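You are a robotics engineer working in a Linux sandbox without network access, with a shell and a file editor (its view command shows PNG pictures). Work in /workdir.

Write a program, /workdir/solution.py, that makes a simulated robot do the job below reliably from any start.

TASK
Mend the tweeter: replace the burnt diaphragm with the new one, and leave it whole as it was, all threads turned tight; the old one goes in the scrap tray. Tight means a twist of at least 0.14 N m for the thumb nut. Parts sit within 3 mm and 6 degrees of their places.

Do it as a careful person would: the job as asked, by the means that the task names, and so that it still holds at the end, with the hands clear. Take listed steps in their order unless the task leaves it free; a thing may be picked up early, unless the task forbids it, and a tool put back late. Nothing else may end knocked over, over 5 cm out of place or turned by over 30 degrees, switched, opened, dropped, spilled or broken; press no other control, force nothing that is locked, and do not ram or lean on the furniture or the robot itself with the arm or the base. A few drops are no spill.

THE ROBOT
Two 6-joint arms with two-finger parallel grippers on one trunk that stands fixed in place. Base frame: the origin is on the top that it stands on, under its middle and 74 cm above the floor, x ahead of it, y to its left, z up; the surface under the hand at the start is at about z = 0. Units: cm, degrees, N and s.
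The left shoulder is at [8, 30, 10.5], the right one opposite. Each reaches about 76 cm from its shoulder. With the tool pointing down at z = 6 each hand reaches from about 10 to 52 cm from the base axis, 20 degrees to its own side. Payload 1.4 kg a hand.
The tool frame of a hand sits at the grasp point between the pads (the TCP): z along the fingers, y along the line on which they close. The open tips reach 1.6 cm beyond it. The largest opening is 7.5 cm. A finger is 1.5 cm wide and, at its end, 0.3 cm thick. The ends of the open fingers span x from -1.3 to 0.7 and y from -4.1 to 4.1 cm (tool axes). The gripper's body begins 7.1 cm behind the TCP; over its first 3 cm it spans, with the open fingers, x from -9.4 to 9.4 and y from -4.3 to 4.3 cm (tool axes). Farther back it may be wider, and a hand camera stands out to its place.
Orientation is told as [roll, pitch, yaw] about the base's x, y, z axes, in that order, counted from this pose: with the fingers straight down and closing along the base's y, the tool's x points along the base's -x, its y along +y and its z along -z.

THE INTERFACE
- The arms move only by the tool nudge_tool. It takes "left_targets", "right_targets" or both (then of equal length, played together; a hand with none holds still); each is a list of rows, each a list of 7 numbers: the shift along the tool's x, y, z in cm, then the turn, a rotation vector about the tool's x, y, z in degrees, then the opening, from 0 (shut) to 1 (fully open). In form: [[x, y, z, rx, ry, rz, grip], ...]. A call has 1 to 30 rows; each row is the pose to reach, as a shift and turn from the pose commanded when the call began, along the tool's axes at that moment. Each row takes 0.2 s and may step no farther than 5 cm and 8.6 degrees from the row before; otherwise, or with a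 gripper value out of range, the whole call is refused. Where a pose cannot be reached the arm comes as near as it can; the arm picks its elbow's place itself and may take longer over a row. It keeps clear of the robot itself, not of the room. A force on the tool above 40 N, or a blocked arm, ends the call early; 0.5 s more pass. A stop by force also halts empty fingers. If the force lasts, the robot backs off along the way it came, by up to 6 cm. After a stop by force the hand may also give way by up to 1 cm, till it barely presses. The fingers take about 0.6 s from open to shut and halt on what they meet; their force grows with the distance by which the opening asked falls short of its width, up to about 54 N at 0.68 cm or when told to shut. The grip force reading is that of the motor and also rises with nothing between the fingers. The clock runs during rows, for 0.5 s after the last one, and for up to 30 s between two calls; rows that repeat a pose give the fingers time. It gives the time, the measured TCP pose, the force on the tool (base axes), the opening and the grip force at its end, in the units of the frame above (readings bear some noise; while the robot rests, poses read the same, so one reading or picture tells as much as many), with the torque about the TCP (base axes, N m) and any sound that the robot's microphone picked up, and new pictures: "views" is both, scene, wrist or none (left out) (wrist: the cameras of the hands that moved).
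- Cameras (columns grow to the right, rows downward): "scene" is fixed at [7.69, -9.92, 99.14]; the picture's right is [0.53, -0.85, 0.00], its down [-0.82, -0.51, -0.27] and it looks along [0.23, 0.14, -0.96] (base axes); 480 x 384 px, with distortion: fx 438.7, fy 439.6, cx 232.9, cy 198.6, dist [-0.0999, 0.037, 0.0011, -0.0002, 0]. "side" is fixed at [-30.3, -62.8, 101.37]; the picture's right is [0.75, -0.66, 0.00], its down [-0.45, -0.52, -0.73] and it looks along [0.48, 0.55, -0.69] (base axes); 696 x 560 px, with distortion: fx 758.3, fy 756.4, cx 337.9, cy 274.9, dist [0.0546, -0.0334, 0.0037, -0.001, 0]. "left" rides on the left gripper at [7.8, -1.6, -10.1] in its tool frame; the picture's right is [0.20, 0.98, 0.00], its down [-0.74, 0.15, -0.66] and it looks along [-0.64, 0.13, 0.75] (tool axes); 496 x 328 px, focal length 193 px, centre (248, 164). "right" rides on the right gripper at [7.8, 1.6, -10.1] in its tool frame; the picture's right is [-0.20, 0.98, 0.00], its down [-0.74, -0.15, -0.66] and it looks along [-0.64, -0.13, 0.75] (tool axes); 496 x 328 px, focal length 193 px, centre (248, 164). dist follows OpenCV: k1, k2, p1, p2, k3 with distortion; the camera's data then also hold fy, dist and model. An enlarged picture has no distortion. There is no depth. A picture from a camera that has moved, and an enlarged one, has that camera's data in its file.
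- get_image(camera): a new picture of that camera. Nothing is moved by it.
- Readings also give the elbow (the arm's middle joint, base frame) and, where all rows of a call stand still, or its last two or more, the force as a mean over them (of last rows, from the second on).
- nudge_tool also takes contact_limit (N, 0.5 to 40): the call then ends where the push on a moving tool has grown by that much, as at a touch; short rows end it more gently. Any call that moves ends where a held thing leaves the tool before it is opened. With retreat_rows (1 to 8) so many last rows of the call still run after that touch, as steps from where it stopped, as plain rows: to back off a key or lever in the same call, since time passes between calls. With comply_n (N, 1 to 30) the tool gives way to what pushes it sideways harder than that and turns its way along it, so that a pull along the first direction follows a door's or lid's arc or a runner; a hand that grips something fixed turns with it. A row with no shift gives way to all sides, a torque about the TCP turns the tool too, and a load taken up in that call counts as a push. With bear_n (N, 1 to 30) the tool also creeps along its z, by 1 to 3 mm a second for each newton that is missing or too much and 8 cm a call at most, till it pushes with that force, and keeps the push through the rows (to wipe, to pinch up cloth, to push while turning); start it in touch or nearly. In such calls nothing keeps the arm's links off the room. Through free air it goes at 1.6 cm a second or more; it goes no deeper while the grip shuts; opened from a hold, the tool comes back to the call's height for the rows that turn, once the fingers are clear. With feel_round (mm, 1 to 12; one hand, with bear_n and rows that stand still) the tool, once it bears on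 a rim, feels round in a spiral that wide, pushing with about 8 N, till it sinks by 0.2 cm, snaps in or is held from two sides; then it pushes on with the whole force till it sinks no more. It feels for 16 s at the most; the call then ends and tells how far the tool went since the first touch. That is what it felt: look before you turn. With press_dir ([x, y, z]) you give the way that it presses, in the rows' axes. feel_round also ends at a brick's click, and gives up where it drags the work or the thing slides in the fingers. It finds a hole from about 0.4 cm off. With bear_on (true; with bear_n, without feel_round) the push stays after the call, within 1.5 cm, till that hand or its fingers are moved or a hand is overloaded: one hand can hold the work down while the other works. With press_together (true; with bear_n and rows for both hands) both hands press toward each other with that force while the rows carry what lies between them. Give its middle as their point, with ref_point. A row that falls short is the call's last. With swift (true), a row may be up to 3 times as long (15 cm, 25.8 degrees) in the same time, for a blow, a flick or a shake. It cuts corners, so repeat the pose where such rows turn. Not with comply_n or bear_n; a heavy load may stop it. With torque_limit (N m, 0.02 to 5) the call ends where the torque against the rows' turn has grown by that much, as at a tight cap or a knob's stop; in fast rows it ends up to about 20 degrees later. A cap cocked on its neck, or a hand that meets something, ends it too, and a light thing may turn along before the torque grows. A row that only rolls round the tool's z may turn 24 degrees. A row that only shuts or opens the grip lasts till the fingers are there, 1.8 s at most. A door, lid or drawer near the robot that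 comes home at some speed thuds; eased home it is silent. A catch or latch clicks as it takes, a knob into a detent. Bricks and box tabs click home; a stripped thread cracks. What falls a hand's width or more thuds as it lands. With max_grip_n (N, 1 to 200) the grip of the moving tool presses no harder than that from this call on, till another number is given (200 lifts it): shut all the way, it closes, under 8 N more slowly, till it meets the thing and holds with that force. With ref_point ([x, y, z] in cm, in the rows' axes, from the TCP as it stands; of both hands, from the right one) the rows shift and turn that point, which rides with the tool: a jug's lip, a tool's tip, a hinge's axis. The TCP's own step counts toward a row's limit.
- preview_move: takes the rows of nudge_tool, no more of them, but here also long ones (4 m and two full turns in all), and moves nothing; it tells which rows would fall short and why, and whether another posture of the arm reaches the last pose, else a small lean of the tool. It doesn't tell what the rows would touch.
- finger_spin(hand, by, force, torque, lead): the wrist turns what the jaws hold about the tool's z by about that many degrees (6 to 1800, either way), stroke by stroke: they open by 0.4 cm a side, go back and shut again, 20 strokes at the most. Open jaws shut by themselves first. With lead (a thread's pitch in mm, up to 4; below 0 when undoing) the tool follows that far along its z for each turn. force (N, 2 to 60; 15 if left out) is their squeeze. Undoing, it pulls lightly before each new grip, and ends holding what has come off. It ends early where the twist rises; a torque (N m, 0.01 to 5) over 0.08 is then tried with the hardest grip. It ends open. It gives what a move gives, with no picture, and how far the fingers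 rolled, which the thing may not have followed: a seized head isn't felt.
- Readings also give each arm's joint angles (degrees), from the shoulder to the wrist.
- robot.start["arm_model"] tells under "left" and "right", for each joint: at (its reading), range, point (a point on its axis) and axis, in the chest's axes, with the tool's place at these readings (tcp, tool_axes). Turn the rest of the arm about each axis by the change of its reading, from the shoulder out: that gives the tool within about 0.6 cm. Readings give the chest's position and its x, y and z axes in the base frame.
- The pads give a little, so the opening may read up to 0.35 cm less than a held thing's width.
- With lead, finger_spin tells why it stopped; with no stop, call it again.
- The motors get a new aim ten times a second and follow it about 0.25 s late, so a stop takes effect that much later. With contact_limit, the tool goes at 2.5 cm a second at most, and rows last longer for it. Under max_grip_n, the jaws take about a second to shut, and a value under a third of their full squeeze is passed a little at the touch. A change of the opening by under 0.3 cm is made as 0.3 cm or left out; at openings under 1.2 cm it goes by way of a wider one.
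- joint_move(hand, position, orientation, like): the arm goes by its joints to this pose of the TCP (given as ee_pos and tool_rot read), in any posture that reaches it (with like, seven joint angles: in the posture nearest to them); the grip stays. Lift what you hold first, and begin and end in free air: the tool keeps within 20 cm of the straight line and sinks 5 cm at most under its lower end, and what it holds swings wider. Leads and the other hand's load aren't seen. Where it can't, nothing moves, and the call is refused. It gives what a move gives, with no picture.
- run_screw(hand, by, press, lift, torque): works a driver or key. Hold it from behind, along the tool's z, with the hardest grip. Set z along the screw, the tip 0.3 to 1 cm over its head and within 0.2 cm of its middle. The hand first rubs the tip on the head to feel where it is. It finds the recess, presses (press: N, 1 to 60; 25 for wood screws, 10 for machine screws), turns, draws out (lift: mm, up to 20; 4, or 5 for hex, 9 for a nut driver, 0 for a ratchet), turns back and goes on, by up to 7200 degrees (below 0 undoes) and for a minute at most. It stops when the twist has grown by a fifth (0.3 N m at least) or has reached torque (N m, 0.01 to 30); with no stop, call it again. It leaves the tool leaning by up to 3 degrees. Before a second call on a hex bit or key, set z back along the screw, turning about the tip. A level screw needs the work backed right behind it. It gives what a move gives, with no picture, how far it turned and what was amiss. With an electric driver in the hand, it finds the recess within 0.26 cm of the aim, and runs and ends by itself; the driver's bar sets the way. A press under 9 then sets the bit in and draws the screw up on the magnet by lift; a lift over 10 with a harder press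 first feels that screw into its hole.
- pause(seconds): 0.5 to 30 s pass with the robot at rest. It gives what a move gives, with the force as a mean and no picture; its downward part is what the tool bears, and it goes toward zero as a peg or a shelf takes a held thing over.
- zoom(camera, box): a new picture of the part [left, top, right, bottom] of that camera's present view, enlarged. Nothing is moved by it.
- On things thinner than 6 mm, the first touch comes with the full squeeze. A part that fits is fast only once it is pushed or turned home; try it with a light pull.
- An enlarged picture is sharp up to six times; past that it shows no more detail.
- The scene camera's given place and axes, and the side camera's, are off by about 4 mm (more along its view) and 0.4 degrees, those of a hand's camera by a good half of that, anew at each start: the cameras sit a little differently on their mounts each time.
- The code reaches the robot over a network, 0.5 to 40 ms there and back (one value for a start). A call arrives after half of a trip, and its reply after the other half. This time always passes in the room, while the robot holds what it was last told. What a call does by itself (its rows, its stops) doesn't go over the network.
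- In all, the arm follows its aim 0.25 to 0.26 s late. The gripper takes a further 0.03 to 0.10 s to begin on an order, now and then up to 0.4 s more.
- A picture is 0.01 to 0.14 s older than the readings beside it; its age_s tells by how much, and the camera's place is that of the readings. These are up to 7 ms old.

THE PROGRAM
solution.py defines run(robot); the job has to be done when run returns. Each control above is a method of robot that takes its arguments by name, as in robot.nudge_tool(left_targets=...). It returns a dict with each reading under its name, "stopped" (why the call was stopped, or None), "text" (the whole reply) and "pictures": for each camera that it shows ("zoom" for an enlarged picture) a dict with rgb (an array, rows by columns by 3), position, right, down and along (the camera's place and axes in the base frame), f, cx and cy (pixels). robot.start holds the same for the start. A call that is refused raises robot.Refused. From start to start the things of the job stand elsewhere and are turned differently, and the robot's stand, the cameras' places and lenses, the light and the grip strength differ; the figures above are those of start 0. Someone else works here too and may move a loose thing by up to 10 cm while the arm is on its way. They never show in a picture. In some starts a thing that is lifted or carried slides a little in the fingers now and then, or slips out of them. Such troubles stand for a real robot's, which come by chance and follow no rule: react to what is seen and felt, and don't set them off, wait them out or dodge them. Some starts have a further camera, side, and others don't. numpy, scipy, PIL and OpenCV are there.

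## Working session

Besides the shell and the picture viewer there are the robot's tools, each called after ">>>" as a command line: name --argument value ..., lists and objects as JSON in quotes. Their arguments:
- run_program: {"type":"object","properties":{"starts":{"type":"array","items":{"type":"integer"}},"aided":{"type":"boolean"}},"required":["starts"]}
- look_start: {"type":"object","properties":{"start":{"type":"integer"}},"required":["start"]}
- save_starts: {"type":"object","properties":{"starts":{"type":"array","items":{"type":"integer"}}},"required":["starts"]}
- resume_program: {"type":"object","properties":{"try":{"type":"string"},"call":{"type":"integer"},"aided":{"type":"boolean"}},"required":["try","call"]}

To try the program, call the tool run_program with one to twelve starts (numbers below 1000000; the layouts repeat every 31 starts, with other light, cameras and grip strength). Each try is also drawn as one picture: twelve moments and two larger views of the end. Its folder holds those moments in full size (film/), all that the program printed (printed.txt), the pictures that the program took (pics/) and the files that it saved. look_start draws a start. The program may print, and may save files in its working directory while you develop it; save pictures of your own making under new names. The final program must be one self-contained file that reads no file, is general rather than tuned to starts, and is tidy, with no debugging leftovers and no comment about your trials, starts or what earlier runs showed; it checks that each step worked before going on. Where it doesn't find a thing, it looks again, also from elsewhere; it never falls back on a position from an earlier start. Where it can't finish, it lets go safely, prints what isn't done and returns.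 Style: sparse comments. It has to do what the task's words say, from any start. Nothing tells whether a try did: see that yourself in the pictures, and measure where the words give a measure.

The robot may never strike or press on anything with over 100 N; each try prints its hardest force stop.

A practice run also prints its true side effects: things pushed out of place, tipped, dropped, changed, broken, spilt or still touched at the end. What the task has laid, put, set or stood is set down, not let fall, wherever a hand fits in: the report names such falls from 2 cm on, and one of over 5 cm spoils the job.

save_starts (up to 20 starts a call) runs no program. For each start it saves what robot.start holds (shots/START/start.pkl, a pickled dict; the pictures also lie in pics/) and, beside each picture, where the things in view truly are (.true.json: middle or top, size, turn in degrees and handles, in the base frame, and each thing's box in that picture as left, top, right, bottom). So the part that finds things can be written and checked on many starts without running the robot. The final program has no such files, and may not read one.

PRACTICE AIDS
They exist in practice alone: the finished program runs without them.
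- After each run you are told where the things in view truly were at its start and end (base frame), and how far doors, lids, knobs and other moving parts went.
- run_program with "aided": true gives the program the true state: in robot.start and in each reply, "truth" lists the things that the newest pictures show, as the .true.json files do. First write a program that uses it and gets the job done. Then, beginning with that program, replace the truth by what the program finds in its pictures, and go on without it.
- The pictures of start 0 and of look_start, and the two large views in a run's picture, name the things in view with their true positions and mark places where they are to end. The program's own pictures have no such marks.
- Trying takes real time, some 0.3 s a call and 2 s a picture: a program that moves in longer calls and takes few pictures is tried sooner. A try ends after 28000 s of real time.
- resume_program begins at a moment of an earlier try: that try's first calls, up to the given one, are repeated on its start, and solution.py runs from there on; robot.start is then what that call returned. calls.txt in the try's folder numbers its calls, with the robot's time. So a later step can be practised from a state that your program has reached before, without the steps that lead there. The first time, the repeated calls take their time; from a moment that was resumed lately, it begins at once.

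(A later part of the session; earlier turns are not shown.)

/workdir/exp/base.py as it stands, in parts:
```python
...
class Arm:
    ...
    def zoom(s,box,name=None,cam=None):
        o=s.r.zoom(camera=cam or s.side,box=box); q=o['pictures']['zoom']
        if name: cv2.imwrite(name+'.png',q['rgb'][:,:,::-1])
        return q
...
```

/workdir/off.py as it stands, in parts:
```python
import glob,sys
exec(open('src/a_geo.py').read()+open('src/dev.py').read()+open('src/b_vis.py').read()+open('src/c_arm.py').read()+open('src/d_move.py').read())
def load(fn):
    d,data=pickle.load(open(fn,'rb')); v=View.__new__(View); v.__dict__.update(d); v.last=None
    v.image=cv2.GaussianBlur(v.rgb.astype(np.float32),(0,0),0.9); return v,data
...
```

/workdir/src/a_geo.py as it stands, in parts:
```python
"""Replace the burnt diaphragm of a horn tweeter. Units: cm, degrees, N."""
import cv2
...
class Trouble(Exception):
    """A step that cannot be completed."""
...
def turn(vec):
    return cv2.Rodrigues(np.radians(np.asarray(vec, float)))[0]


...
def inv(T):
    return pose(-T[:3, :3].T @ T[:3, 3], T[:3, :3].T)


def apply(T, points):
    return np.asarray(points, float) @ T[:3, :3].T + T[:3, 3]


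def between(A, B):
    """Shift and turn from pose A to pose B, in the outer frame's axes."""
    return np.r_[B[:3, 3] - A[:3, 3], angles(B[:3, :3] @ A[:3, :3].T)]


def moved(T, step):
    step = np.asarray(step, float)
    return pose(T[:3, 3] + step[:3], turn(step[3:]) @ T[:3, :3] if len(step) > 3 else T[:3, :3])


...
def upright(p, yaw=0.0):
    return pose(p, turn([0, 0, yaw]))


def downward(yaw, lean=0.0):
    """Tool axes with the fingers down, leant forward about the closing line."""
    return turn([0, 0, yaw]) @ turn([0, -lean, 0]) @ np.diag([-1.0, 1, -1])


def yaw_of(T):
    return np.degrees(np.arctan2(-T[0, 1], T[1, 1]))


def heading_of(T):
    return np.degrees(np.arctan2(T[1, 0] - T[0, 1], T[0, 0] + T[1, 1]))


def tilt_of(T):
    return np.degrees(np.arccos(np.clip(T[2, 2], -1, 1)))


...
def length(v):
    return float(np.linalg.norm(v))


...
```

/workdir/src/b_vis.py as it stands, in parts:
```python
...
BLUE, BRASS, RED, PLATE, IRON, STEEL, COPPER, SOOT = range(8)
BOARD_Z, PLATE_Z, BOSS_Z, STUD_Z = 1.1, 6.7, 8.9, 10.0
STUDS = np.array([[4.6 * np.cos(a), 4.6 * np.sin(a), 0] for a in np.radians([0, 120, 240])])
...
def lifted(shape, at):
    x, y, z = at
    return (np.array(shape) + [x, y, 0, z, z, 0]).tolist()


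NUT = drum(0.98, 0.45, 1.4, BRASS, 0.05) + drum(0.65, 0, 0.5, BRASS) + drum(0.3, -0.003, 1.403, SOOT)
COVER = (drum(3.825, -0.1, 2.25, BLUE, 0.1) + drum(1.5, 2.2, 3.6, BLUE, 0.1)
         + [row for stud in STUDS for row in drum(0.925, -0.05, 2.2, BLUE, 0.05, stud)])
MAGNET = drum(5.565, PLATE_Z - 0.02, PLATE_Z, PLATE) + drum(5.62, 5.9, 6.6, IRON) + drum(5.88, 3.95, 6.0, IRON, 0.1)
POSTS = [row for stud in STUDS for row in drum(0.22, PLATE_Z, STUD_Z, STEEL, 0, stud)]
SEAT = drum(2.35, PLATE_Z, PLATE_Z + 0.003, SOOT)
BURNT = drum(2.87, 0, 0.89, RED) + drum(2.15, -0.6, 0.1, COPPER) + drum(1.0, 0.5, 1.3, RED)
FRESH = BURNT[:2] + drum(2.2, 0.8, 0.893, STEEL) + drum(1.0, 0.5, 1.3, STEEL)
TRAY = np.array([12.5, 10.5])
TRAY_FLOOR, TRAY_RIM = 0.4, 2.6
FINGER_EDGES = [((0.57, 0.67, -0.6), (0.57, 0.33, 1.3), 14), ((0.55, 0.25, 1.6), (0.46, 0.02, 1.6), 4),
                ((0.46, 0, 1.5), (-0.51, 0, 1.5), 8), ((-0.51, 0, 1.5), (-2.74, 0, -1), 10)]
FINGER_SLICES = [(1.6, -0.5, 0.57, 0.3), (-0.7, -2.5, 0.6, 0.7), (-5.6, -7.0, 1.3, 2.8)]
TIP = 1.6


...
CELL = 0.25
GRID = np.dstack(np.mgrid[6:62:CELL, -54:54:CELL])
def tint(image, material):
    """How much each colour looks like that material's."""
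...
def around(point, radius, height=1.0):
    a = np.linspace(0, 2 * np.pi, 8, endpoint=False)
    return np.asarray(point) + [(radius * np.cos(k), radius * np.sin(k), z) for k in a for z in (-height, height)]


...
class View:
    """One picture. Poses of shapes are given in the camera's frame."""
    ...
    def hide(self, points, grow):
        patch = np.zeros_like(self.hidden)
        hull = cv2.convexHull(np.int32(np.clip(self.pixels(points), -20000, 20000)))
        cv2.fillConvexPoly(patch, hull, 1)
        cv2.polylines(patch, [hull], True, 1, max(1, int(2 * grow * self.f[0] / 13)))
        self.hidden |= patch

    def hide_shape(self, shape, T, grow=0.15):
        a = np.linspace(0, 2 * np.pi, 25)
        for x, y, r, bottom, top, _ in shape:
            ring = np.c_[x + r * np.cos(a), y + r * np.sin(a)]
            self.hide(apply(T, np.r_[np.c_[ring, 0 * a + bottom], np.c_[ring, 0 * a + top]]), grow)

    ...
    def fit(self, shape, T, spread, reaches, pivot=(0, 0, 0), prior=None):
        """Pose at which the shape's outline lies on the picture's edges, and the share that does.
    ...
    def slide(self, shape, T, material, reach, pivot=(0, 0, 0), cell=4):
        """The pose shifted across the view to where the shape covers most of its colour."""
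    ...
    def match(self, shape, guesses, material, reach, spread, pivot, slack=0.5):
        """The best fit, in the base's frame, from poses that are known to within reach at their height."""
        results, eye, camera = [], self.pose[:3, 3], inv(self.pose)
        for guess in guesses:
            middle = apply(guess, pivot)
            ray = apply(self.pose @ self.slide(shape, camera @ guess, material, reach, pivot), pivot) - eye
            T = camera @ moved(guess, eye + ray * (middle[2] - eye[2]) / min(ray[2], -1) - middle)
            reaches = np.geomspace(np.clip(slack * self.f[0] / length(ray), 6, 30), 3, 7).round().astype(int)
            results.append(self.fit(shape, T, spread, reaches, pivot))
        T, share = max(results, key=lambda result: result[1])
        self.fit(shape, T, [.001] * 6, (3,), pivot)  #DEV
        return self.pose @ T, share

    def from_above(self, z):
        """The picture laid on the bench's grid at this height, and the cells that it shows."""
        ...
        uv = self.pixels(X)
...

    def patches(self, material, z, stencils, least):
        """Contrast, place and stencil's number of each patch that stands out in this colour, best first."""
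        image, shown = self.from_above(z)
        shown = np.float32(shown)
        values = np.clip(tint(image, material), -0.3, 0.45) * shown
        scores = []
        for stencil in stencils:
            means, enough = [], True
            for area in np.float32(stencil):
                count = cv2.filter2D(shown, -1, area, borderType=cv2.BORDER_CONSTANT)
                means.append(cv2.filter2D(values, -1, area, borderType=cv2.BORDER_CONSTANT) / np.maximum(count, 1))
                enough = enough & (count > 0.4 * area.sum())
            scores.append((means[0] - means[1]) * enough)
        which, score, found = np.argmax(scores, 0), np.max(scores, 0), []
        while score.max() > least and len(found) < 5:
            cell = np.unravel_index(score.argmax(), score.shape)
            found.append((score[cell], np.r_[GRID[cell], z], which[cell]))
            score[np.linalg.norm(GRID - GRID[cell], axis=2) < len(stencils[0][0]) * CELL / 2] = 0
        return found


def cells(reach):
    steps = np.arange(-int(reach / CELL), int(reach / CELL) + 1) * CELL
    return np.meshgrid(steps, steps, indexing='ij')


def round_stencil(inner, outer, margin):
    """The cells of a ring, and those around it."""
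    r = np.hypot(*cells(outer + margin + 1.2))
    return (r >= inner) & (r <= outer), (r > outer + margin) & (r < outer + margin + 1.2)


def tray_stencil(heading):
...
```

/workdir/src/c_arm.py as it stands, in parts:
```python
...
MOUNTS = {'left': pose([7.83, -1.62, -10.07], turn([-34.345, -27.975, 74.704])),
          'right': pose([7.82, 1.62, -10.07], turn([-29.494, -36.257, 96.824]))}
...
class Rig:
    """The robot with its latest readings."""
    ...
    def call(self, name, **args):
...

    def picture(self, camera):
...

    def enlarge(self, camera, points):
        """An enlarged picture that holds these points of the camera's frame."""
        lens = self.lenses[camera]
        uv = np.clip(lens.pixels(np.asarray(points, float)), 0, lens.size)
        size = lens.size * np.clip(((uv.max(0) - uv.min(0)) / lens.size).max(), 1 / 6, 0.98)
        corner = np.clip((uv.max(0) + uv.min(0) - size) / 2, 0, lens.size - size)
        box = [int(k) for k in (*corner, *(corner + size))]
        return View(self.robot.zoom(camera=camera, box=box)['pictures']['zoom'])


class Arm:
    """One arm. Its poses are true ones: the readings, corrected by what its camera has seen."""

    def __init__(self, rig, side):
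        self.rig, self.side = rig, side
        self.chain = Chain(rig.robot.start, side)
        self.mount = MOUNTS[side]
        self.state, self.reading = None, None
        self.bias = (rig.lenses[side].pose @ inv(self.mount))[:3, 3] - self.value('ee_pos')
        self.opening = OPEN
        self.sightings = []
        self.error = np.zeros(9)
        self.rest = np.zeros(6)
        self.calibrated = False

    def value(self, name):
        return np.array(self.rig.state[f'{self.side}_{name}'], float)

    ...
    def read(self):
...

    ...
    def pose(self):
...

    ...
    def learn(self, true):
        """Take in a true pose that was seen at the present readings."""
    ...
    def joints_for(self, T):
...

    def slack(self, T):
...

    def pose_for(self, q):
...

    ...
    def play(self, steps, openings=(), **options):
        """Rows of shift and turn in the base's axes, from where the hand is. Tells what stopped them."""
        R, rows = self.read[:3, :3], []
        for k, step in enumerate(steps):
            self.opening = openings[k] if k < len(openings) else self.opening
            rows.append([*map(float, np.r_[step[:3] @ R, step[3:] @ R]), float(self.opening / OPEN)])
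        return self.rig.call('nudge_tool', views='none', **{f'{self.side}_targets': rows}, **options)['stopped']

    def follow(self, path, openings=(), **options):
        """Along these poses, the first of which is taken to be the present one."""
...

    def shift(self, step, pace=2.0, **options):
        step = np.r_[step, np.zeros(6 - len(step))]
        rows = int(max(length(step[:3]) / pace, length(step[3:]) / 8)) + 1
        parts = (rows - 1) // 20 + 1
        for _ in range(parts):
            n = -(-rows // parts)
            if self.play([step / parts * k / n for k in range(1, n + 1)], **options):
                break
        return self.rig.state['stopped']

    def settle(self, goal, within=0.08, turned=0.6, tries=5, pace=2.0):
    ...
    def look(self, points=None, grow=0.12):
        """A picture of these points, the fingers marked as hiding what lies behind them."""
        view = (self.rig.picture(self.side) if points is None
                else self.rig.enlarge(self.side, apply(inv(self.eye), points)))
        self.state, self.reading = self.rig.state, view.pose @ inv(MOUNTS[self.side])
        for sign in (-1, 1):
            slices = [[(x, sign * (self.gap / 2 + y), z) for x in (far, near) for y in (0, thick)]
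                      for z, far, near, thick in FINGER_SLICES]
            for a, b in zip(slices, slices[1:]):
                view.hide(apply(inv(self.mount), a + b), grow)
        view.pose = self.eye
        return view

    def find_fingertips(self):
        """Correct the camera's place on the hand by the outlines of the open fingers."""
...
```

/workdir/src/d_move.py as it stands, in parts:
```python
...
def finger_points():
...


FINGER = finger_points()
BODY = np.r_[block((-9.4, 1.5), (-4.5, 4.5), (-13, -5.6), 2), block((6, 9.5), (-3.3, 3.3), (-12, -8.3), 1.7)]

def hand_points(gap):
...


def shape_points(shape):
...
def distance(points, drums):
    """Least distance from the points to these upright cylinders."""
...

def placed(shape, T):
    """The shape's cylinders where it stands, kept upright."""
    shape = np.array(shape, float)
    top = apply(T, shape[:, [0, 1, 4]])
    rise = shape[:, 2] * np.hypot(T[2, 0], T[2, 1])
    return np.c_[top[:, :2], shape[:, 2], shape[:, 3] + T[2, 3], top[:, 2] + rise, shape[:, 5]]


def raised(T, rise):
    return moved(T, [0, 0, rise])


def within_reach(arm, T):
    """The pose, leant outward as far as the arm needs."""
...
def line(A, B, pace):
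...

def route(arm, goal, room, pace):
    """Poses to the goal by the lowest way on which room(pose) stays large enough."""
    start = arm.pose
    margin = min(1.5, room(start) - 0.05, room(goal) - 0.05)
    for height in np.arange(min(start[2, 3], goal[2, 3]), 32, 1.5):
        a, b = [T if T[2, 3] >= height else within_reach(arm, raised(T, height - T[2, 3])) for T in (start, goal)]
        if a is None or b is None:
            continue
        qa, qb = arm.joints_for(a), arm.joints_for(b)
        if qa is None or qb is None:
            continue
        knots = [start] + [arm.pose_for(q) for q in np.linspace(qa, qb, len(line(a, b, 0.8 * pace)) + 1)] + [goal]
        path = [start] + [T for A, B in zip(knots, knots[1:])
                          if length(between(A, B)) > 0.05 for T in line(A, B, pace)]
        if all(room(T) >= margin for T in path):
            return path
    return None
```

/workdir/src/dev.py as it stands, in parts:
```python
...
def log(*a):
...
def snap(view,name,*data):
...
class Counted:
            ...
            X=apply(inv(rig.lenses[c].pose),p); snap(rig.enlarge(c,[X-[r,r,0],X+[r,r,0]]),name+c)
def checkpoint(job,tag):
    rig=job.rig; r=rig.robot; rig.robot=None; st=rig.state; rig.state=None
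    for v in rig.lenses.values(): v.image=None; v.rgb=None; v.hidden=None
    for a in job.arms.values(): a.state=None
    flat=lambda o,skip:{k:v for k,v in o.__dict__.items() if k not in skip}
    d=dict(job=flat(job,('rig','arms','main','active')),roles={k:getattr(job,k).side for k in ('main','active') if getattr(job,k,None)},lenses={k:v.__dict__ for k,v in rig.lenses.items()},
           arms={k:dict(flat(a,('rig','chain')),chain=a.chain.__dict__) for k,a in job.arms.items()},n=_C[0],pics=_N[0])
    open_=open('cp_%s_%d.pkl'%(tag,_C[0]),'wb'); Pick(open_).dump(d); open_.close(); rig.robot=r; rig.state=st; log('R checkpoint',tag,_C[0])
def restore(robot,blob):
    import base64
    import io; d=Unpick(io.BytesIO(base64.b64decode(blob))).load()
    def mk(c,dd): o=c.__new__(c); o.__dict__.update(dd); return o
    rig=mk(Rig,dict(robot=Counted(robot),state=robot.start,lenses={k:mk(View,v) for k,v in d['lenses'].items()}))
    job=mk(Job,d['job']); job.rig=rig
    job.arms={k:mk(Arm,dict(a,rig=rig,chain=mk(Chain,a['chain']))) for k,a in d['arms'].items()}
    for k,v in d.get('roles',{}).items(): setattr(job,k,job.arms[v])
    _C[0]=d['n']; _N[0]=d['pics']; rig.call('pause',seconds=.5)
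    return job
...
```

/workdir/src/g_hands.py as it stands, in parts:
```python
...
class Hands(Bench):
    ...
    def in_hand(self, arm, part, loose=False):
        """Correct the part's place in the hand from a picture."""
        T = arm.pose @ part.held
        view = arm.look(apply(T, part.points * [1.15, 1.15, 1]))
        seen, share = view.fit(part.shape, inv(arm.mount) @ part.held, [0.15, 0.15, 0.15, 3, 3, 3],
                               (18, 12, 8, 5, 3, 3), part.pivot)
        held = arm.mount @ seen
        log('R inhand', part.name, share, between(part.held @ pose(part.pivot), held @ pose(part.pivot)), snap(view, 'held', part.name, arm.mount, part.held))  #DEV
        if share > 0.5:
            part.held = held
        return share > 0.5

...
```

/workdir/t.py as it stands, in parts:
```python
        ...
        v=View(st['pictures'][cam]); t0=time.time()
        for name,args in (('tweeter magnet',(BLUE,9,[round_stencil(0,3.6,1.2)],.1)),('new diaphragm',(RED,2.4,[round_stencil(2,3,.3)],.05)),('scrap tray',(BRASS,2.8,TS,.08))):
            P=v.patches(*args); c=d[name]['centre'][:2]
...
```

View /workdir/v/m.png

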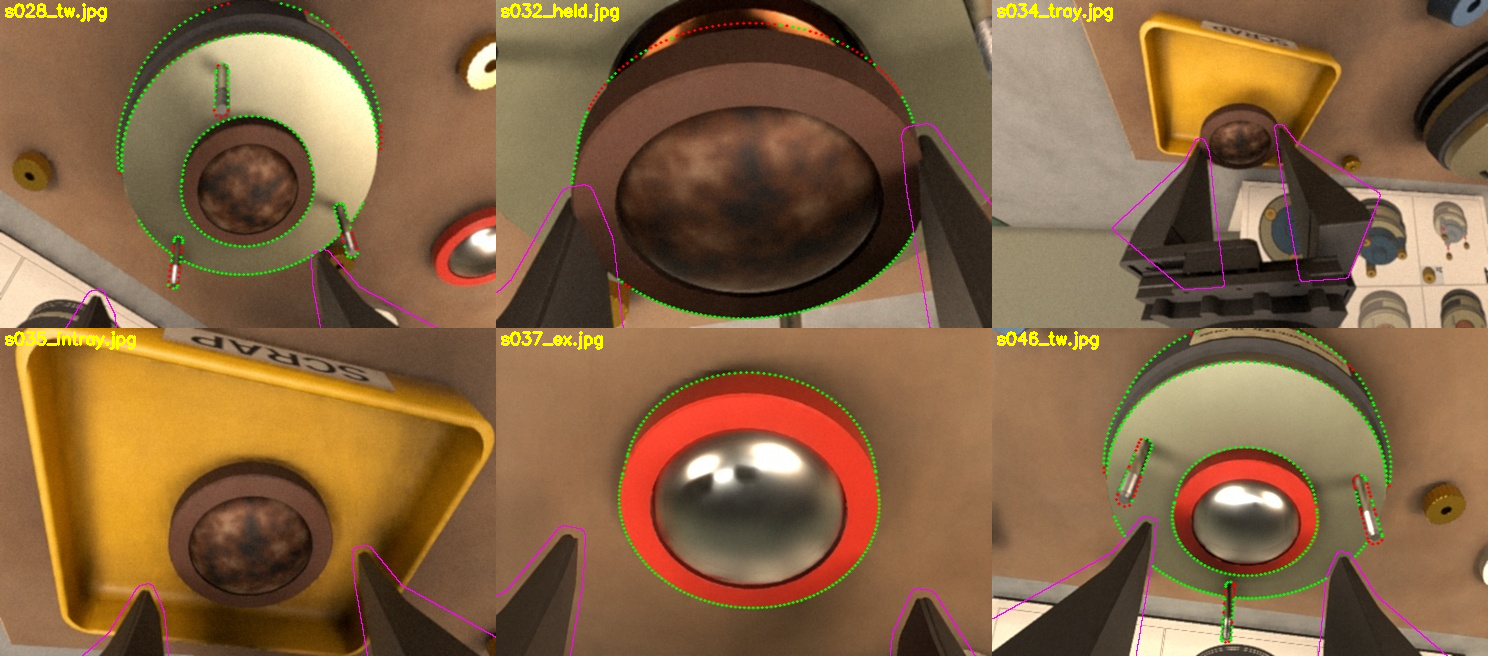

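```bash
cd /workdir; cp -r src src_v0; python3 - <<'EOF'
import re
s=open('src/c_arm.py').read()
s=s.replace('''        return View(self.robot.zoom(camera=camera, box=box)['pictures']['zoom'])

''','''        return View(self.robot.zoom(camera=camera, box=box)['pictures']['zoom'])


class FixedCamera:
    def __init__(self, rig, name):
        self.rig, self.name = rig, name

    def look(self, points=None):
        if points is None:
            return self.rig.picture(self.name)
        return self.rig.enlarge(self.name, apply(inv(self.rig.lenses[self.name].pose), points))

''',1)
s=s.replace('''        self.calibrated = False

''','''        self.calibrated = False
        self.load = None

''',1)
s=s.replace('''        return self.rig.call('nudge_tool', views='none', **{f'{self.side}_targets': rows}, **options)['stopped']
''','''        stopped = self.rig.call('nudge_tool', views='none', **{f'{self.side}_targets': rows}, **options)['stopped']
        if self.load and (stopped or self.gap < self.load.width - 0.4):
            self.rig.call('pause', seconds=1.0)
            if self.gap < 0.6:
                part, self.load = self.load, None
                part.held = None
                raise Trouble(f'the {part.name} slipped out of the fingers')
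        return stopped
''',1)
s=s.replace('''        parts = (rows - 1) // 20 + 1
        for _ in range(parts):
            n = -(-rows // parts)
            if self.play([step / parts * k / n for k in range(1, n + 1)], **options):
                break
        return self.rig.state['stopped']
''','''        calls = (rows - 1) // 20 + 1
        n = -(-rows // calls)
        return any(self.play([step / calls * k / n for k in range(1, n + 1)], **options) for _ in range(calls))
''',1)
s=s.replace('''        """A picture of these points, the fingers marked as hiding what lies behind them."""''','''        """A picture of these points, the hand marked as hiding what lies behind it."""''')
s=s.replace('''        view.pose = self.eye
        return view
''','''        view.hide(apply(inv(self.mount), PALM), grow)
        view.pose = self.eye
        return view
''',1)
open('src/c_arm.py','w').write(s)

s=open('src/b_vis.py').read()
s=s.replace('''TIP = 1.6
''','''PALM = [(x, y, z) for x in (-9.6, -2) for y in (-5.2, 5.2) for z in (-5.6, -9)]
TIP = 1.6
''')
s=s.replace('''        return found


def cells''','''        return found

    def like(self, sample_cells):
        """The cells of the board's level that have the colour of these, and those that are shown."""
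        image, shown = self.from_above(BOARD_Z)
        if (shown & sample_cells).sum() < 100:
            return shown & False, shown & False
        colour = np.dstack([tint(image, BLUE), tint(image, RED)])
        alike = np.abs(colour - np.median(colour[shown & sample_cells], 0)) < [0.09, 0.06]
        return shown & alike.all(2), shown


def cells''')
s=s.replace('''            middle = apply(guess, pivot)
            ray = apply(self.pose @ self.slide(shape, camera @ guess, material, reach, pivot), pivot) - eye
''','''            middle = apply(guess, pivot)
            T = self.slide(shape, camera @ guess, material, reach, pivot) if reach else camera @ guess
            ray = apply(self.pose @ T, pivot) - eye
''')
open('src/b_vis.py','w').write(s)

s=open('src/d_move.py').read()
s=s.replace('''def raised(T, rise):
    return moved(T, [0, 0, rise])


''','')
s=s[:s.index('def route')]+'''def route(arm, goal, room, pace):
    """Poses to the goal by the lowest way that is free and passes over all loose things."""
    start = arm.pose
    margin = min(1.0, room(start), room(goal)) - 0.2
    for height in np.arange(min(start[2, 3], goal[2, 3]), 32, 0.75):
        a, b = [T if T[2, 3] >= height else within_reach(arm, raised(T, height - T[2, 3])) for T in (start, goal)]
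        if a is None or b is None or min(room(a, LOOSE_Z), room(b, LOOSE_Z)) < 1.2:
            continue
        qa, qb = arm.joints_for(a), arm.joints_for(b)
        if qa is None or qb is None:
            continue
        middle = [arm.pose_for(q) for q in np.linspace(qa, qb, len(line(a, b, 0.8 * pace)) + 1)]
        if any(room(T, LOOSE_Z) < 1.1 for T in middle):
            continue
        knots = [start, *middle, goal]
        path = [T for A, B in zip(knots, knots[1:]) if length(between(A, B)) > 0.05 for T in line(A, B, pace)]
        if all(room(T) >= margin for T in path):
            return [start, *path]
    return None
'''
s=s.replace('''FINGER = finger_points()
''','''LOOSE_Z = 4.2
FINGER = finger_points()
''')
s=s.replace('''def placed(shape, T):
    """The shape's cylinders where it stands, kept upright."""
    shape = np.array(shape, float)
    top = apply(T, shape[:, [0, 1, 4]])
    rise = shape[:, 2] * np.hypot(T[2, 0], T[2, 1])
    return np.c_[top[:, :2], shape[:, 2], shape[:, 3] + T[2, 3], top[:, 2] + rise, shape[:, 5]]
''','''def placed(shape, T):
    """Upright cylinders that hold the shape where it stands."""
    shape = np.array(shape, float)
    ends = np.stack([apply(T, shape[:, [0, 1, k]]) for k in (3, 4)])
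    radius = np.hypot(shape[:, 2], np.linalg.norm(ends[1, :, :2] - ends[0, :, :2], axis=1) / 2)
    rise = shape[:, 2] * np.hypot(T[2, 0], T[2, 1])
    return np.c_[ends.mean(0)[:, :2], radius, ends[..., 2].min(0) - rise, ends[..., 2].max(0) + rise]
''')
open('src/d_move.py','w').write(s)

s=open('src/dev.py').read()
s=s[:s.index('def checkpoint')]+'''def checkpoint(job,tag):
    job.rig.call('pause',seconds=.5)
    f=open('cp_%s_%d.pkl'%(tag,_C[0]),'wb'); Pick(f).dump((job,_C[0],_N[0])); f.close(); log('R checkpoint',tag,_C[0])
def restore(robot,blob):
    import base64, io
    job,_C[0],_N[0]=Unpick(io.BytesIO(base64.b64decode(blob))).load()
    job.rig.robot=Counted(robot); job.rig.state=robot.start; job.rig.call('pause',seconds=.5)
    return job
class Pick(pickle.Pickler):
    def persistent_id(s,o):
        if isinstance(o,type) and o.__name__ in globals() and o.__module__==Pick.__module__: return o.__name__
        if isinstance(o,Counted) or (isinstance(o,dict) and 'left_ee_pos' in o) or (isinstance(o,np.ndarray) and o.size>150000): return 'None'
        for n in ('BURNT','FRESH','NUT','COVER'):
            if o is globals().get(n): return n
class Unpick(pickle.Unpickler):
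    def persistent_load(s,n): return globals().get(n)
'''
open('src/dev.py','w').write(s)
EOF
cat > src/e_parts.py <<'EOF'


# ---------------------------------------------------------------- parts

PITCH, THREAD = 0.08, 0.5


class Part:
    """A loose part. Its frame lies in the face on which it sits on the tweeter.

    width, spread, force: of the fingers on it, around it, and their squeeze.
    tips, grip: heights of the fingertips and of the grasp; foot: how far it reaches below its frame.
    depth: how far it slides into its seat.
    """

    def __init__(self, name, shape, material, seat, width, spread, force, tips, grip, depth, foot=0.0):
        self.name, self.shape, self.material, self.seat = name, shape, material, pose(seat)
        self.width, self.spread, self.force = width, spread, force
        self.tips, self.grip, self.depth, self.foot = tips, grip, depth, foot
        self.points = shape_points(shape)
        self.radius = np.hypot(*self.points[:, :2].T).max()
        self.pivot = (0, 0, self.points[:, 2].max() * 0.6)
        self.pose, self.held = self.seat, None
        self.mounted, self.tight = True, False
        self.misses = 0

    def poised(self, T, yaw):
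        """T, turned so that the hand that holds the part there has this yaw."""
        return T @ upright((0, 0, 0), yaw - yaw_of(T @ inv(self.held)))

    def grasp(self, T, yaw, lean):
        """Tool pose that holds the part standing at T."""
        if self.held is not None:
            return self.poised(T, yaw) @ inv(self.held)
        cos, sin = np.cos(np.radians(lean)), np.sin(np.radians(lean))
        R = T[:3, :3] @ downward(yaw - heading_of(T), lean)
        inside = [-0.05, 0, TIP - (self.grip - self.tips - 0.6 * sin) / cos]
        return pose(apply(T, [0, 0, self.grip]) - R @ inside, R)


def thumb_nut(k):
    return Part(f'thumb nut {k + 1}', NUT, BRASS, STUDS[k] + [0, 0, BOSS_Z],
                width=1.8, spread=3.2, force=30, tips=0.36, grip=0.95, depth=0.6)


def diaphragm(name, shape):
    return Part(name, shape, RED, (0, 0, PLATE_Z),
                width=5.6, spread=6.9, force=20, tips=0.15, grip=0.6, depth=0.6, foot=0.6)


def back_cover():
    return Part('back cover', COVER, BLUE, (0, 0, PLATE_Z),
                width=3.0, spread=4.8, force=45, tips=2.5, grip=3.15, depth=3.3)
EOF
git mv 2>/dev/null; mv src/f_parts.py src_v0/ 2>/dev/null
cat > src/f_bench.py <<'EOF'


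# ---------------------------------------------------------------- the bench

class Bench:
    """What is known of the things on the bench, and the ways between them."""

    def __init__(self, robot):
        self.rig = Rig(robot)
        self.arms = [Arm(self.rig, side) for side in MOUNTS]
        self.cameras = [FixedCamera(self.rig, name) for name in self.rig.lenses if name not in MOUNTS]
        self.old, self.new = diaphragm('burnt diaphragm', BURNT), diaphragm('new diaphragm', FRESH)
        self.new.pose, self.new.mounted = None, False
        self.cover, self.nuts = back_cover(), [thumb_nut(k) for k in range(3)]
        self.parts = [self.old, self.new, self.cover, *self.nuts]
        self.tweeter, self.tray = pose(), None
        self.bare, self.far_edge = np.zeros(GRID.shape[:2], bool), np.inf
        self.active = self.main = self.arms[0]

    def home(self, part):
        return self.tweeter @ part.seat

    def on_tweeter(self, part):
        return part.pose is not None and apply(part.pose, part.points)[:, 2].max() > PLATE_Z

    def in_tray(self, part):
        if part.pose is None or self.tray is None:
            return False
        x, y, z = apply(inv(self.tray) @ part.pose, part.pivot)
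        return bool((np.abs([x, y]) < TRAY / 2 - 2).all() and z < TRAY_RIM)

    def shape(self):
        """The tweeter with the parts that are on it."""
        shape = MAGNET + SEAT + POSTS
        for part in self.parts:
            if part.mounted:
                shape = shape + lifted(part.shape, (inv(self.tweeter) @ part.pose)[:3, 3])
        return shape

    def obstacles(self, skip=None):
        things = [(MAGNET + POSTS, self.tweeter), (TRAY_WALLS, self.tray)]
        things += [(part.shape, part.pose) for part in self.parts if part is not skip]
        return np.vstack([placed(shape, T) for shape, T in things if T is not None])

    def room(self, gap, load=None, skip=None, level=-np.inf):
        """A function that tells the hand's clearance. The fingers may come near what is below level."""
        drums, cloud = self.obstacles(skip), hand_points(gap)
        high = drums[drums[:, 4] > level]
        if load is not None:
            cloud = np.r_[apply(load.held, load.points), cloud]

        def clearance(T, floor=BOARD_Z):
            points = apply(T, cloud)
            body = points[-len(BODY):]
            behind_board = (self.far_edge + 0.5 + 0.45 * points[:, 2] - points[:, 0]).min()
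            lowest = (body if level > floor else points)[:, 2].min()
            return min(distance(points, high) if len(high) else 9, distance(body, drums), lowest - floor, behind_board)
        return clearance

    def travel(self, arm, goal):
        path = route(arm, goal, self.room(arm.gap, arm.load), 2.5 if arm.load else 3.5)
        if path is None:
            raise Trouble('there is no free way for the hand')
        log('travel', arm.side, len(path), goal[:3, 3], max(T[2, 3] for T in path))  #DEV
        for k in range(0, len(path) - 1, 20):
            if arm.follow(path[k:k + 21]):
                raise Trouble('the hand was stopped on its way')

    def aloft(self, arm, bearing):
        """A pose high above the bench and near the arm's foot; bearing counts outward."""
        bearing = bearing * np.sign(arm.chain.foot[1])
        place = np.r_[arm.chain.foot, 20] + turn([0, 0, bearing]) @ [20, 0, 0]
        return within_reach(arm, pose(place, downward(bearing, 15)))

    def retire(self, arm):
        rest = self.aloft(arm, 35)
        if length(between(arm.pose, rest)[:3]) > 4:
            self.travel(arm, rest)

    def wake(self, arm):
        if arm is not self.active:
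            self.retire(self.active)
            self.active = arm

    def face(self, arm, point, aside=0):
        """Bring the hand's camera near this point."""
        self.wake(arm)
        room = self.room(arm.gap, arm.load)
        for far, lean in ((far, lean) for far in (8.5, 11, 14) for lean in range(10, 61, 5)):
            R = downward(arm.bearing(point) + aside, lean)
            T = pose(point - far * R[:, 2], R)
            if arm.slack(T) > 4 and room(T) > 3.5:
                return self.travel(arm, T)
        raise Trouble('the hand cannot get near enough to look')


class Eyes(Bench):
    """Finding things and measuring where they are."""

    def surveys(self):
        """Cameras that overlook the bench: the fixed ones, then each hand's from several places."""
        for arm in self.arms:
            self.retire(arm)
        yield self.cameras
        for arm in (self.main, *(arm for arm in self.arms if arm is not self.main)):
            for bearing in (-50, -20, 10):
                self.wake(arm)
                self.travel(arm, self.aloft(arm, bearing))
                yield [arm]

    def candidates(self, name, material, heights, stencils, least, hidden=()):
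        """Camera, place and stencil's number of each patch that may be the thing, till it is found."""
        for eyes in self.surveys():
            found = []
            for eye in eyes:
                view = eye.look()
                for shape, T in hidden:
                    view.hide_shape(shape, inv(view.pose) @ T, 0.03)
                found += [(*patch, eye) for z in heights for patch in view.patches(material, z, stencils, least)]
                log('R patches', name, [(round(float(f[0]), 2), f[1]) for f in found if f[3] is eye], snap(view, 'survey', name))  #DEV
            for _, point, which, eye in sorted(found, key=lambda patch: -patch[0])[:5]:
                yield eye, point, which
        raise Trouble(f'the {name} is nowhere to be seen')

    def find_tweeter(self):
        radius, z, reach = (3.6, 9.0, 2.5) if self.cover.mounted else (5.2, PLATE_Z, 0)
        for eye, point, _ in self.candidates('tweeter', BLUE, [z], [round_stencil(0, radius, 1.2)], 0.12):
            view = eye.look(around(point, 8, 3))
            guesses = [upright(point * [1, 1, 0], heading_of(self.tweeter) + yaw) for yaw in (0, 30, 60, -30)]
            T, share = view.match(self.shape(), guesses, BLUE, reach, [1, 1, 0.05, 0.2, 0.2, 15], (0, 0, 8), 1.0)
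            log('R tweeter', share, T[:3, 3], heading_of(T), snap(view, 'tweeter', point))  #DEV
            if share > 0.5:
                break
        T = upright(T[:3, 3] * [1, 1, 0], heading_of(T))
        for part in self.parts:
            if part.mounted:
                part.pose = T @ inv(self.tweeter) @ part.pose
        self.tweeter = T
        self.map_board({eye, *self.cameras})

    def map_board(self, eyes):
        """Mark where the board around the tweeter is bare."""
        beside = np.abs(np.linalg.norm(GRID - self.tweeter[:2, 3], axis=2) - 10) < 3
        bare = np.zeros(beside.shape, np.uint8)
        for eye in eyes:
            bare |= cv2.morphologyEx(np.uint8(eye.look().like(beside)[0]), cv2.MORPH_OPEN, np.ones((5, 5)))
        regions = cv2.connectedComponents(bare)[1]
        counts = np.bincount(regions[beside], minlength=2)
        self.bare = regions == 1 + counts[1:].argmax()
        if not self.bare.any():
            raise Trouble('the board is nowhere to be seen')
        self.far_edge = np.percentile(GRID[self.bare][:, 0], 99.5)
        log('R board', self.far_edge - self.tweeter[0, 3], self.bare.sum() * CELL ** 2); cv2.imwrite('bare.png', np.uint8(self.bare) * 255)  #DEV

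    def is_bare(self, arm, point, radius):
        """Look whether the board is still bare around this point."""
        view = arm.look()
        view.hide_shape(arm.load.shape, inv(arm.mount) @ arm.load.held, 0.3)
        alike, shown = view.like(self.bare)
        near = np.linalg.norm(GRID - point[:2], axis=2) < radius
        covered = cv2.morphologyEx(np.uint8(shown & ~alike), cv2.MORPH_OPEN, np.ones((3, 3))) > 0
        log('R bare', (covered & near).sum(), (shown & near).sum(), near.sum(), snap(view, 'bare', point, radius, self.bare))  #DEV
        if (covered & near).sum() * CELL ** 2 < 0.8:
            return True
        self.bare &= ~(covered & (np.linalg.norm(GRID - point[:2], axis=2) < radius + 4))
        return False

    def find_tray(self):
        self.tray = None
        _, point, which = next(self.candidates('scrap tray', BRASS, [2.8], TRAY_STENCILS, 0.13))
        self.tray = upright([*point[:2], BOARD_Z], TRAY_HEADINGS[which])
        log('R tray', self.tray[:3, 3], heading_of(self.tray))  #DEV

    def see_tray(self, arm):
        """Correct the tray's place from the hand's camera; how far off it was."""
        view = arm.look()
        if arm.load:
            view.hide_shape(arm.load.shape, inv(arm.mount) @ arm.load.held)
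        found = view.patches(BRASS, 2.8, TRAY_STENCILS, 0.11)
        log('R see tray', [(round(float(f[0]), 2), f[1], TRAY_HEADINGS[f[2]]) for f in found], snap(view, 'tray'))  #DEV
        if not found:
            self.tray = None
            raise Trouble('the scrap tray is not where it was')
        _, point, which = found[0]
        off = length(point[:2] - self.tray[:2, 3])
        self.tray = upright([*point[:2], BOARD_Z], TRAY_HEADINGS[which])
        return off

    def find(self, part):
        known = [(other.shape, other.pose) for other in self.parts if other.pose is not None and not other.mounted]
        stencil = round_stencil(*{BRASS: (0, 0.8, 0.5), RED: (2, 3, 0.3), BLUE: (0, 3.6, 1.2)}[part.material])
        z = BOARD_Z + part.foot + part.pivot[2]
        for eye, point, _ in self.candidates(part.name, part.material, [z], [stencil], 0.07, known):
            view = eye.look(around(point, part.radius + 2))
            guess = pose(point - part.pivot)
            T, share = view.match(part.shape, [guess], part.material, 1.5, [1, 1, 0.05, 1, 1, 15], part.pivot)
            log('R find', part.name, share, T[:3, 3], snap(view, 'find', part.name, point))  #DEV
            if share > 0.5:
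                part.pose = upright(T[:3, 3], heading_of(T))
                return

    def sight(self, arm, wide=False):
        """Correct the arm's pose by a picture of the tweeter."""
        shape, middle = self.shape(), (0, 0, 8)
        view = arm.look(around(apply(self.tweeter, middle), 8.5 if wide else 6.3, 2))
        if arm.load:
            view.hide_shape(arm.load.shape, inv(arm.mount) @ arm.load.held)
        T = inv(view.pose) @ self.tweeter
        if wide:
            T = view.slide(shape, T, BLUE, 3.5, middle) if self.cover.mounted else T
            T, share = view.fit(shape, T, [2, 2, 2, 6, 6, 6], (30, 24, 20, 16, 12, 9, 7, 4, 3), middle)
        else:
            spread = np.array([0.3, 0.3, 0.3, 1, 1, 1]) / (3 if arm.load else 1)
            T, share = view.fit(shape, T, spread, (12, 8, 5, 3), middle)
        true = self.tweeter @ inv(T) @ inv(arm.mount)
        log('R sight', arm.side, share, between(arm.pose, true), snap(view, 'tw', T, shape))  #DEV
        if share > 0.55:
            arm.learn(true)
        return share > 0.55

    def register(self, arm):
        if not (self.sight(arm) or (not arm.load and self.sight(arm, wide=True))):
            arm.sightings = []
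            raise Trouble('the tweeter is not where it was')

    def calibrate(self, arm):
        for aside in (0, 40, -40):
            self.face(arm, apply(self.tweeter, [0, 0, 9]), aside)
            if (arm.calibrated or arm.find_fingertips()) and self.sight(arm, wide=True) and self.sight(arm):
                return
        arm.sightings = []
        raise Trouble(f'the {arm.side} hand does not see the tweeter')

    def examine(self, arm, part, T, reach=1.0):
        """The pose of a part that stands near T, or None."""
        view = arm.look(around(apply(T, part.pivot), part.radius + reach))
        seen, share = view.match(part.shape, [T], part.material, reach, [1, 1, 0.3, 2, 2, 5], part.pivot)
        log('R exam', part.name, share, between(T @ pose(part.pivot), seen @ pose(part.pivot)), snap(view, 'ex', part.name, T))  #DEV
        if share < 0.55:
            return None
        if tilt_of(seen) < (7 if part in self.nuts else 3):
            return upright(apply(seen, part.pivot) - part.pivot, heading_of(seen))
        return seen

    def in_hand(self, arm):
        """Correct the held part's place in the hand."""
        part = arm.load
        for reach, spread in ((0, [0.15, 0.15, 0.15, 3, 3, 3]), (0.8, [0.5, 0.5, 0.5, 12, 12, 12])):
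            T = arm.pose @ part.held
            view = arm.look(around(apply(T, part.pivot), part.radius + 0.2 + reach, 0.7))
            seen, share = view.match(part.shape, [T], part.material, reach, spread, part.pivot, 0.25 + reach / 4)
            log('R inhand', part.name, share, between(T @ pose(part.pivot), seen @ pose(part.pivot)), snap(view, 'held', part.name, arm.mount, part.held))  #DEV
            if share > 0.6:
                part.held = inv(arm.pose) @ seen
                return True
        return False
EOF
python3 - <<'EOF'
s=open('/workdir/src/b_vis.py').read()
s=s.replace('''TRAY_FLOOR, TRAY_RIM = 0.4, 2.6
''','''TRAY_FLOOR, TRAY_RIM = 0.4, 2.6
TRAY_WALLS = [[x, y, 0.45, 0, TRAY_RIM, BRASS] for x in np.linspace(-5.9, 5.9, 13) for y in np.linspace(-4.9, 4.9, 11)
              if abs(x) > 5.8 or abs(y) > 4.8]
''')
s+='''

TRAY_HEADINGS = np.arange(0, 180, 7.5)
TRAY_STENCILS = [tray_stencil(heading) for heading in TRAY_HEADINGS]
'''
open('/workdir/src/b_vis.py','w').write(s)
EOF
```

```text
(no output)
```

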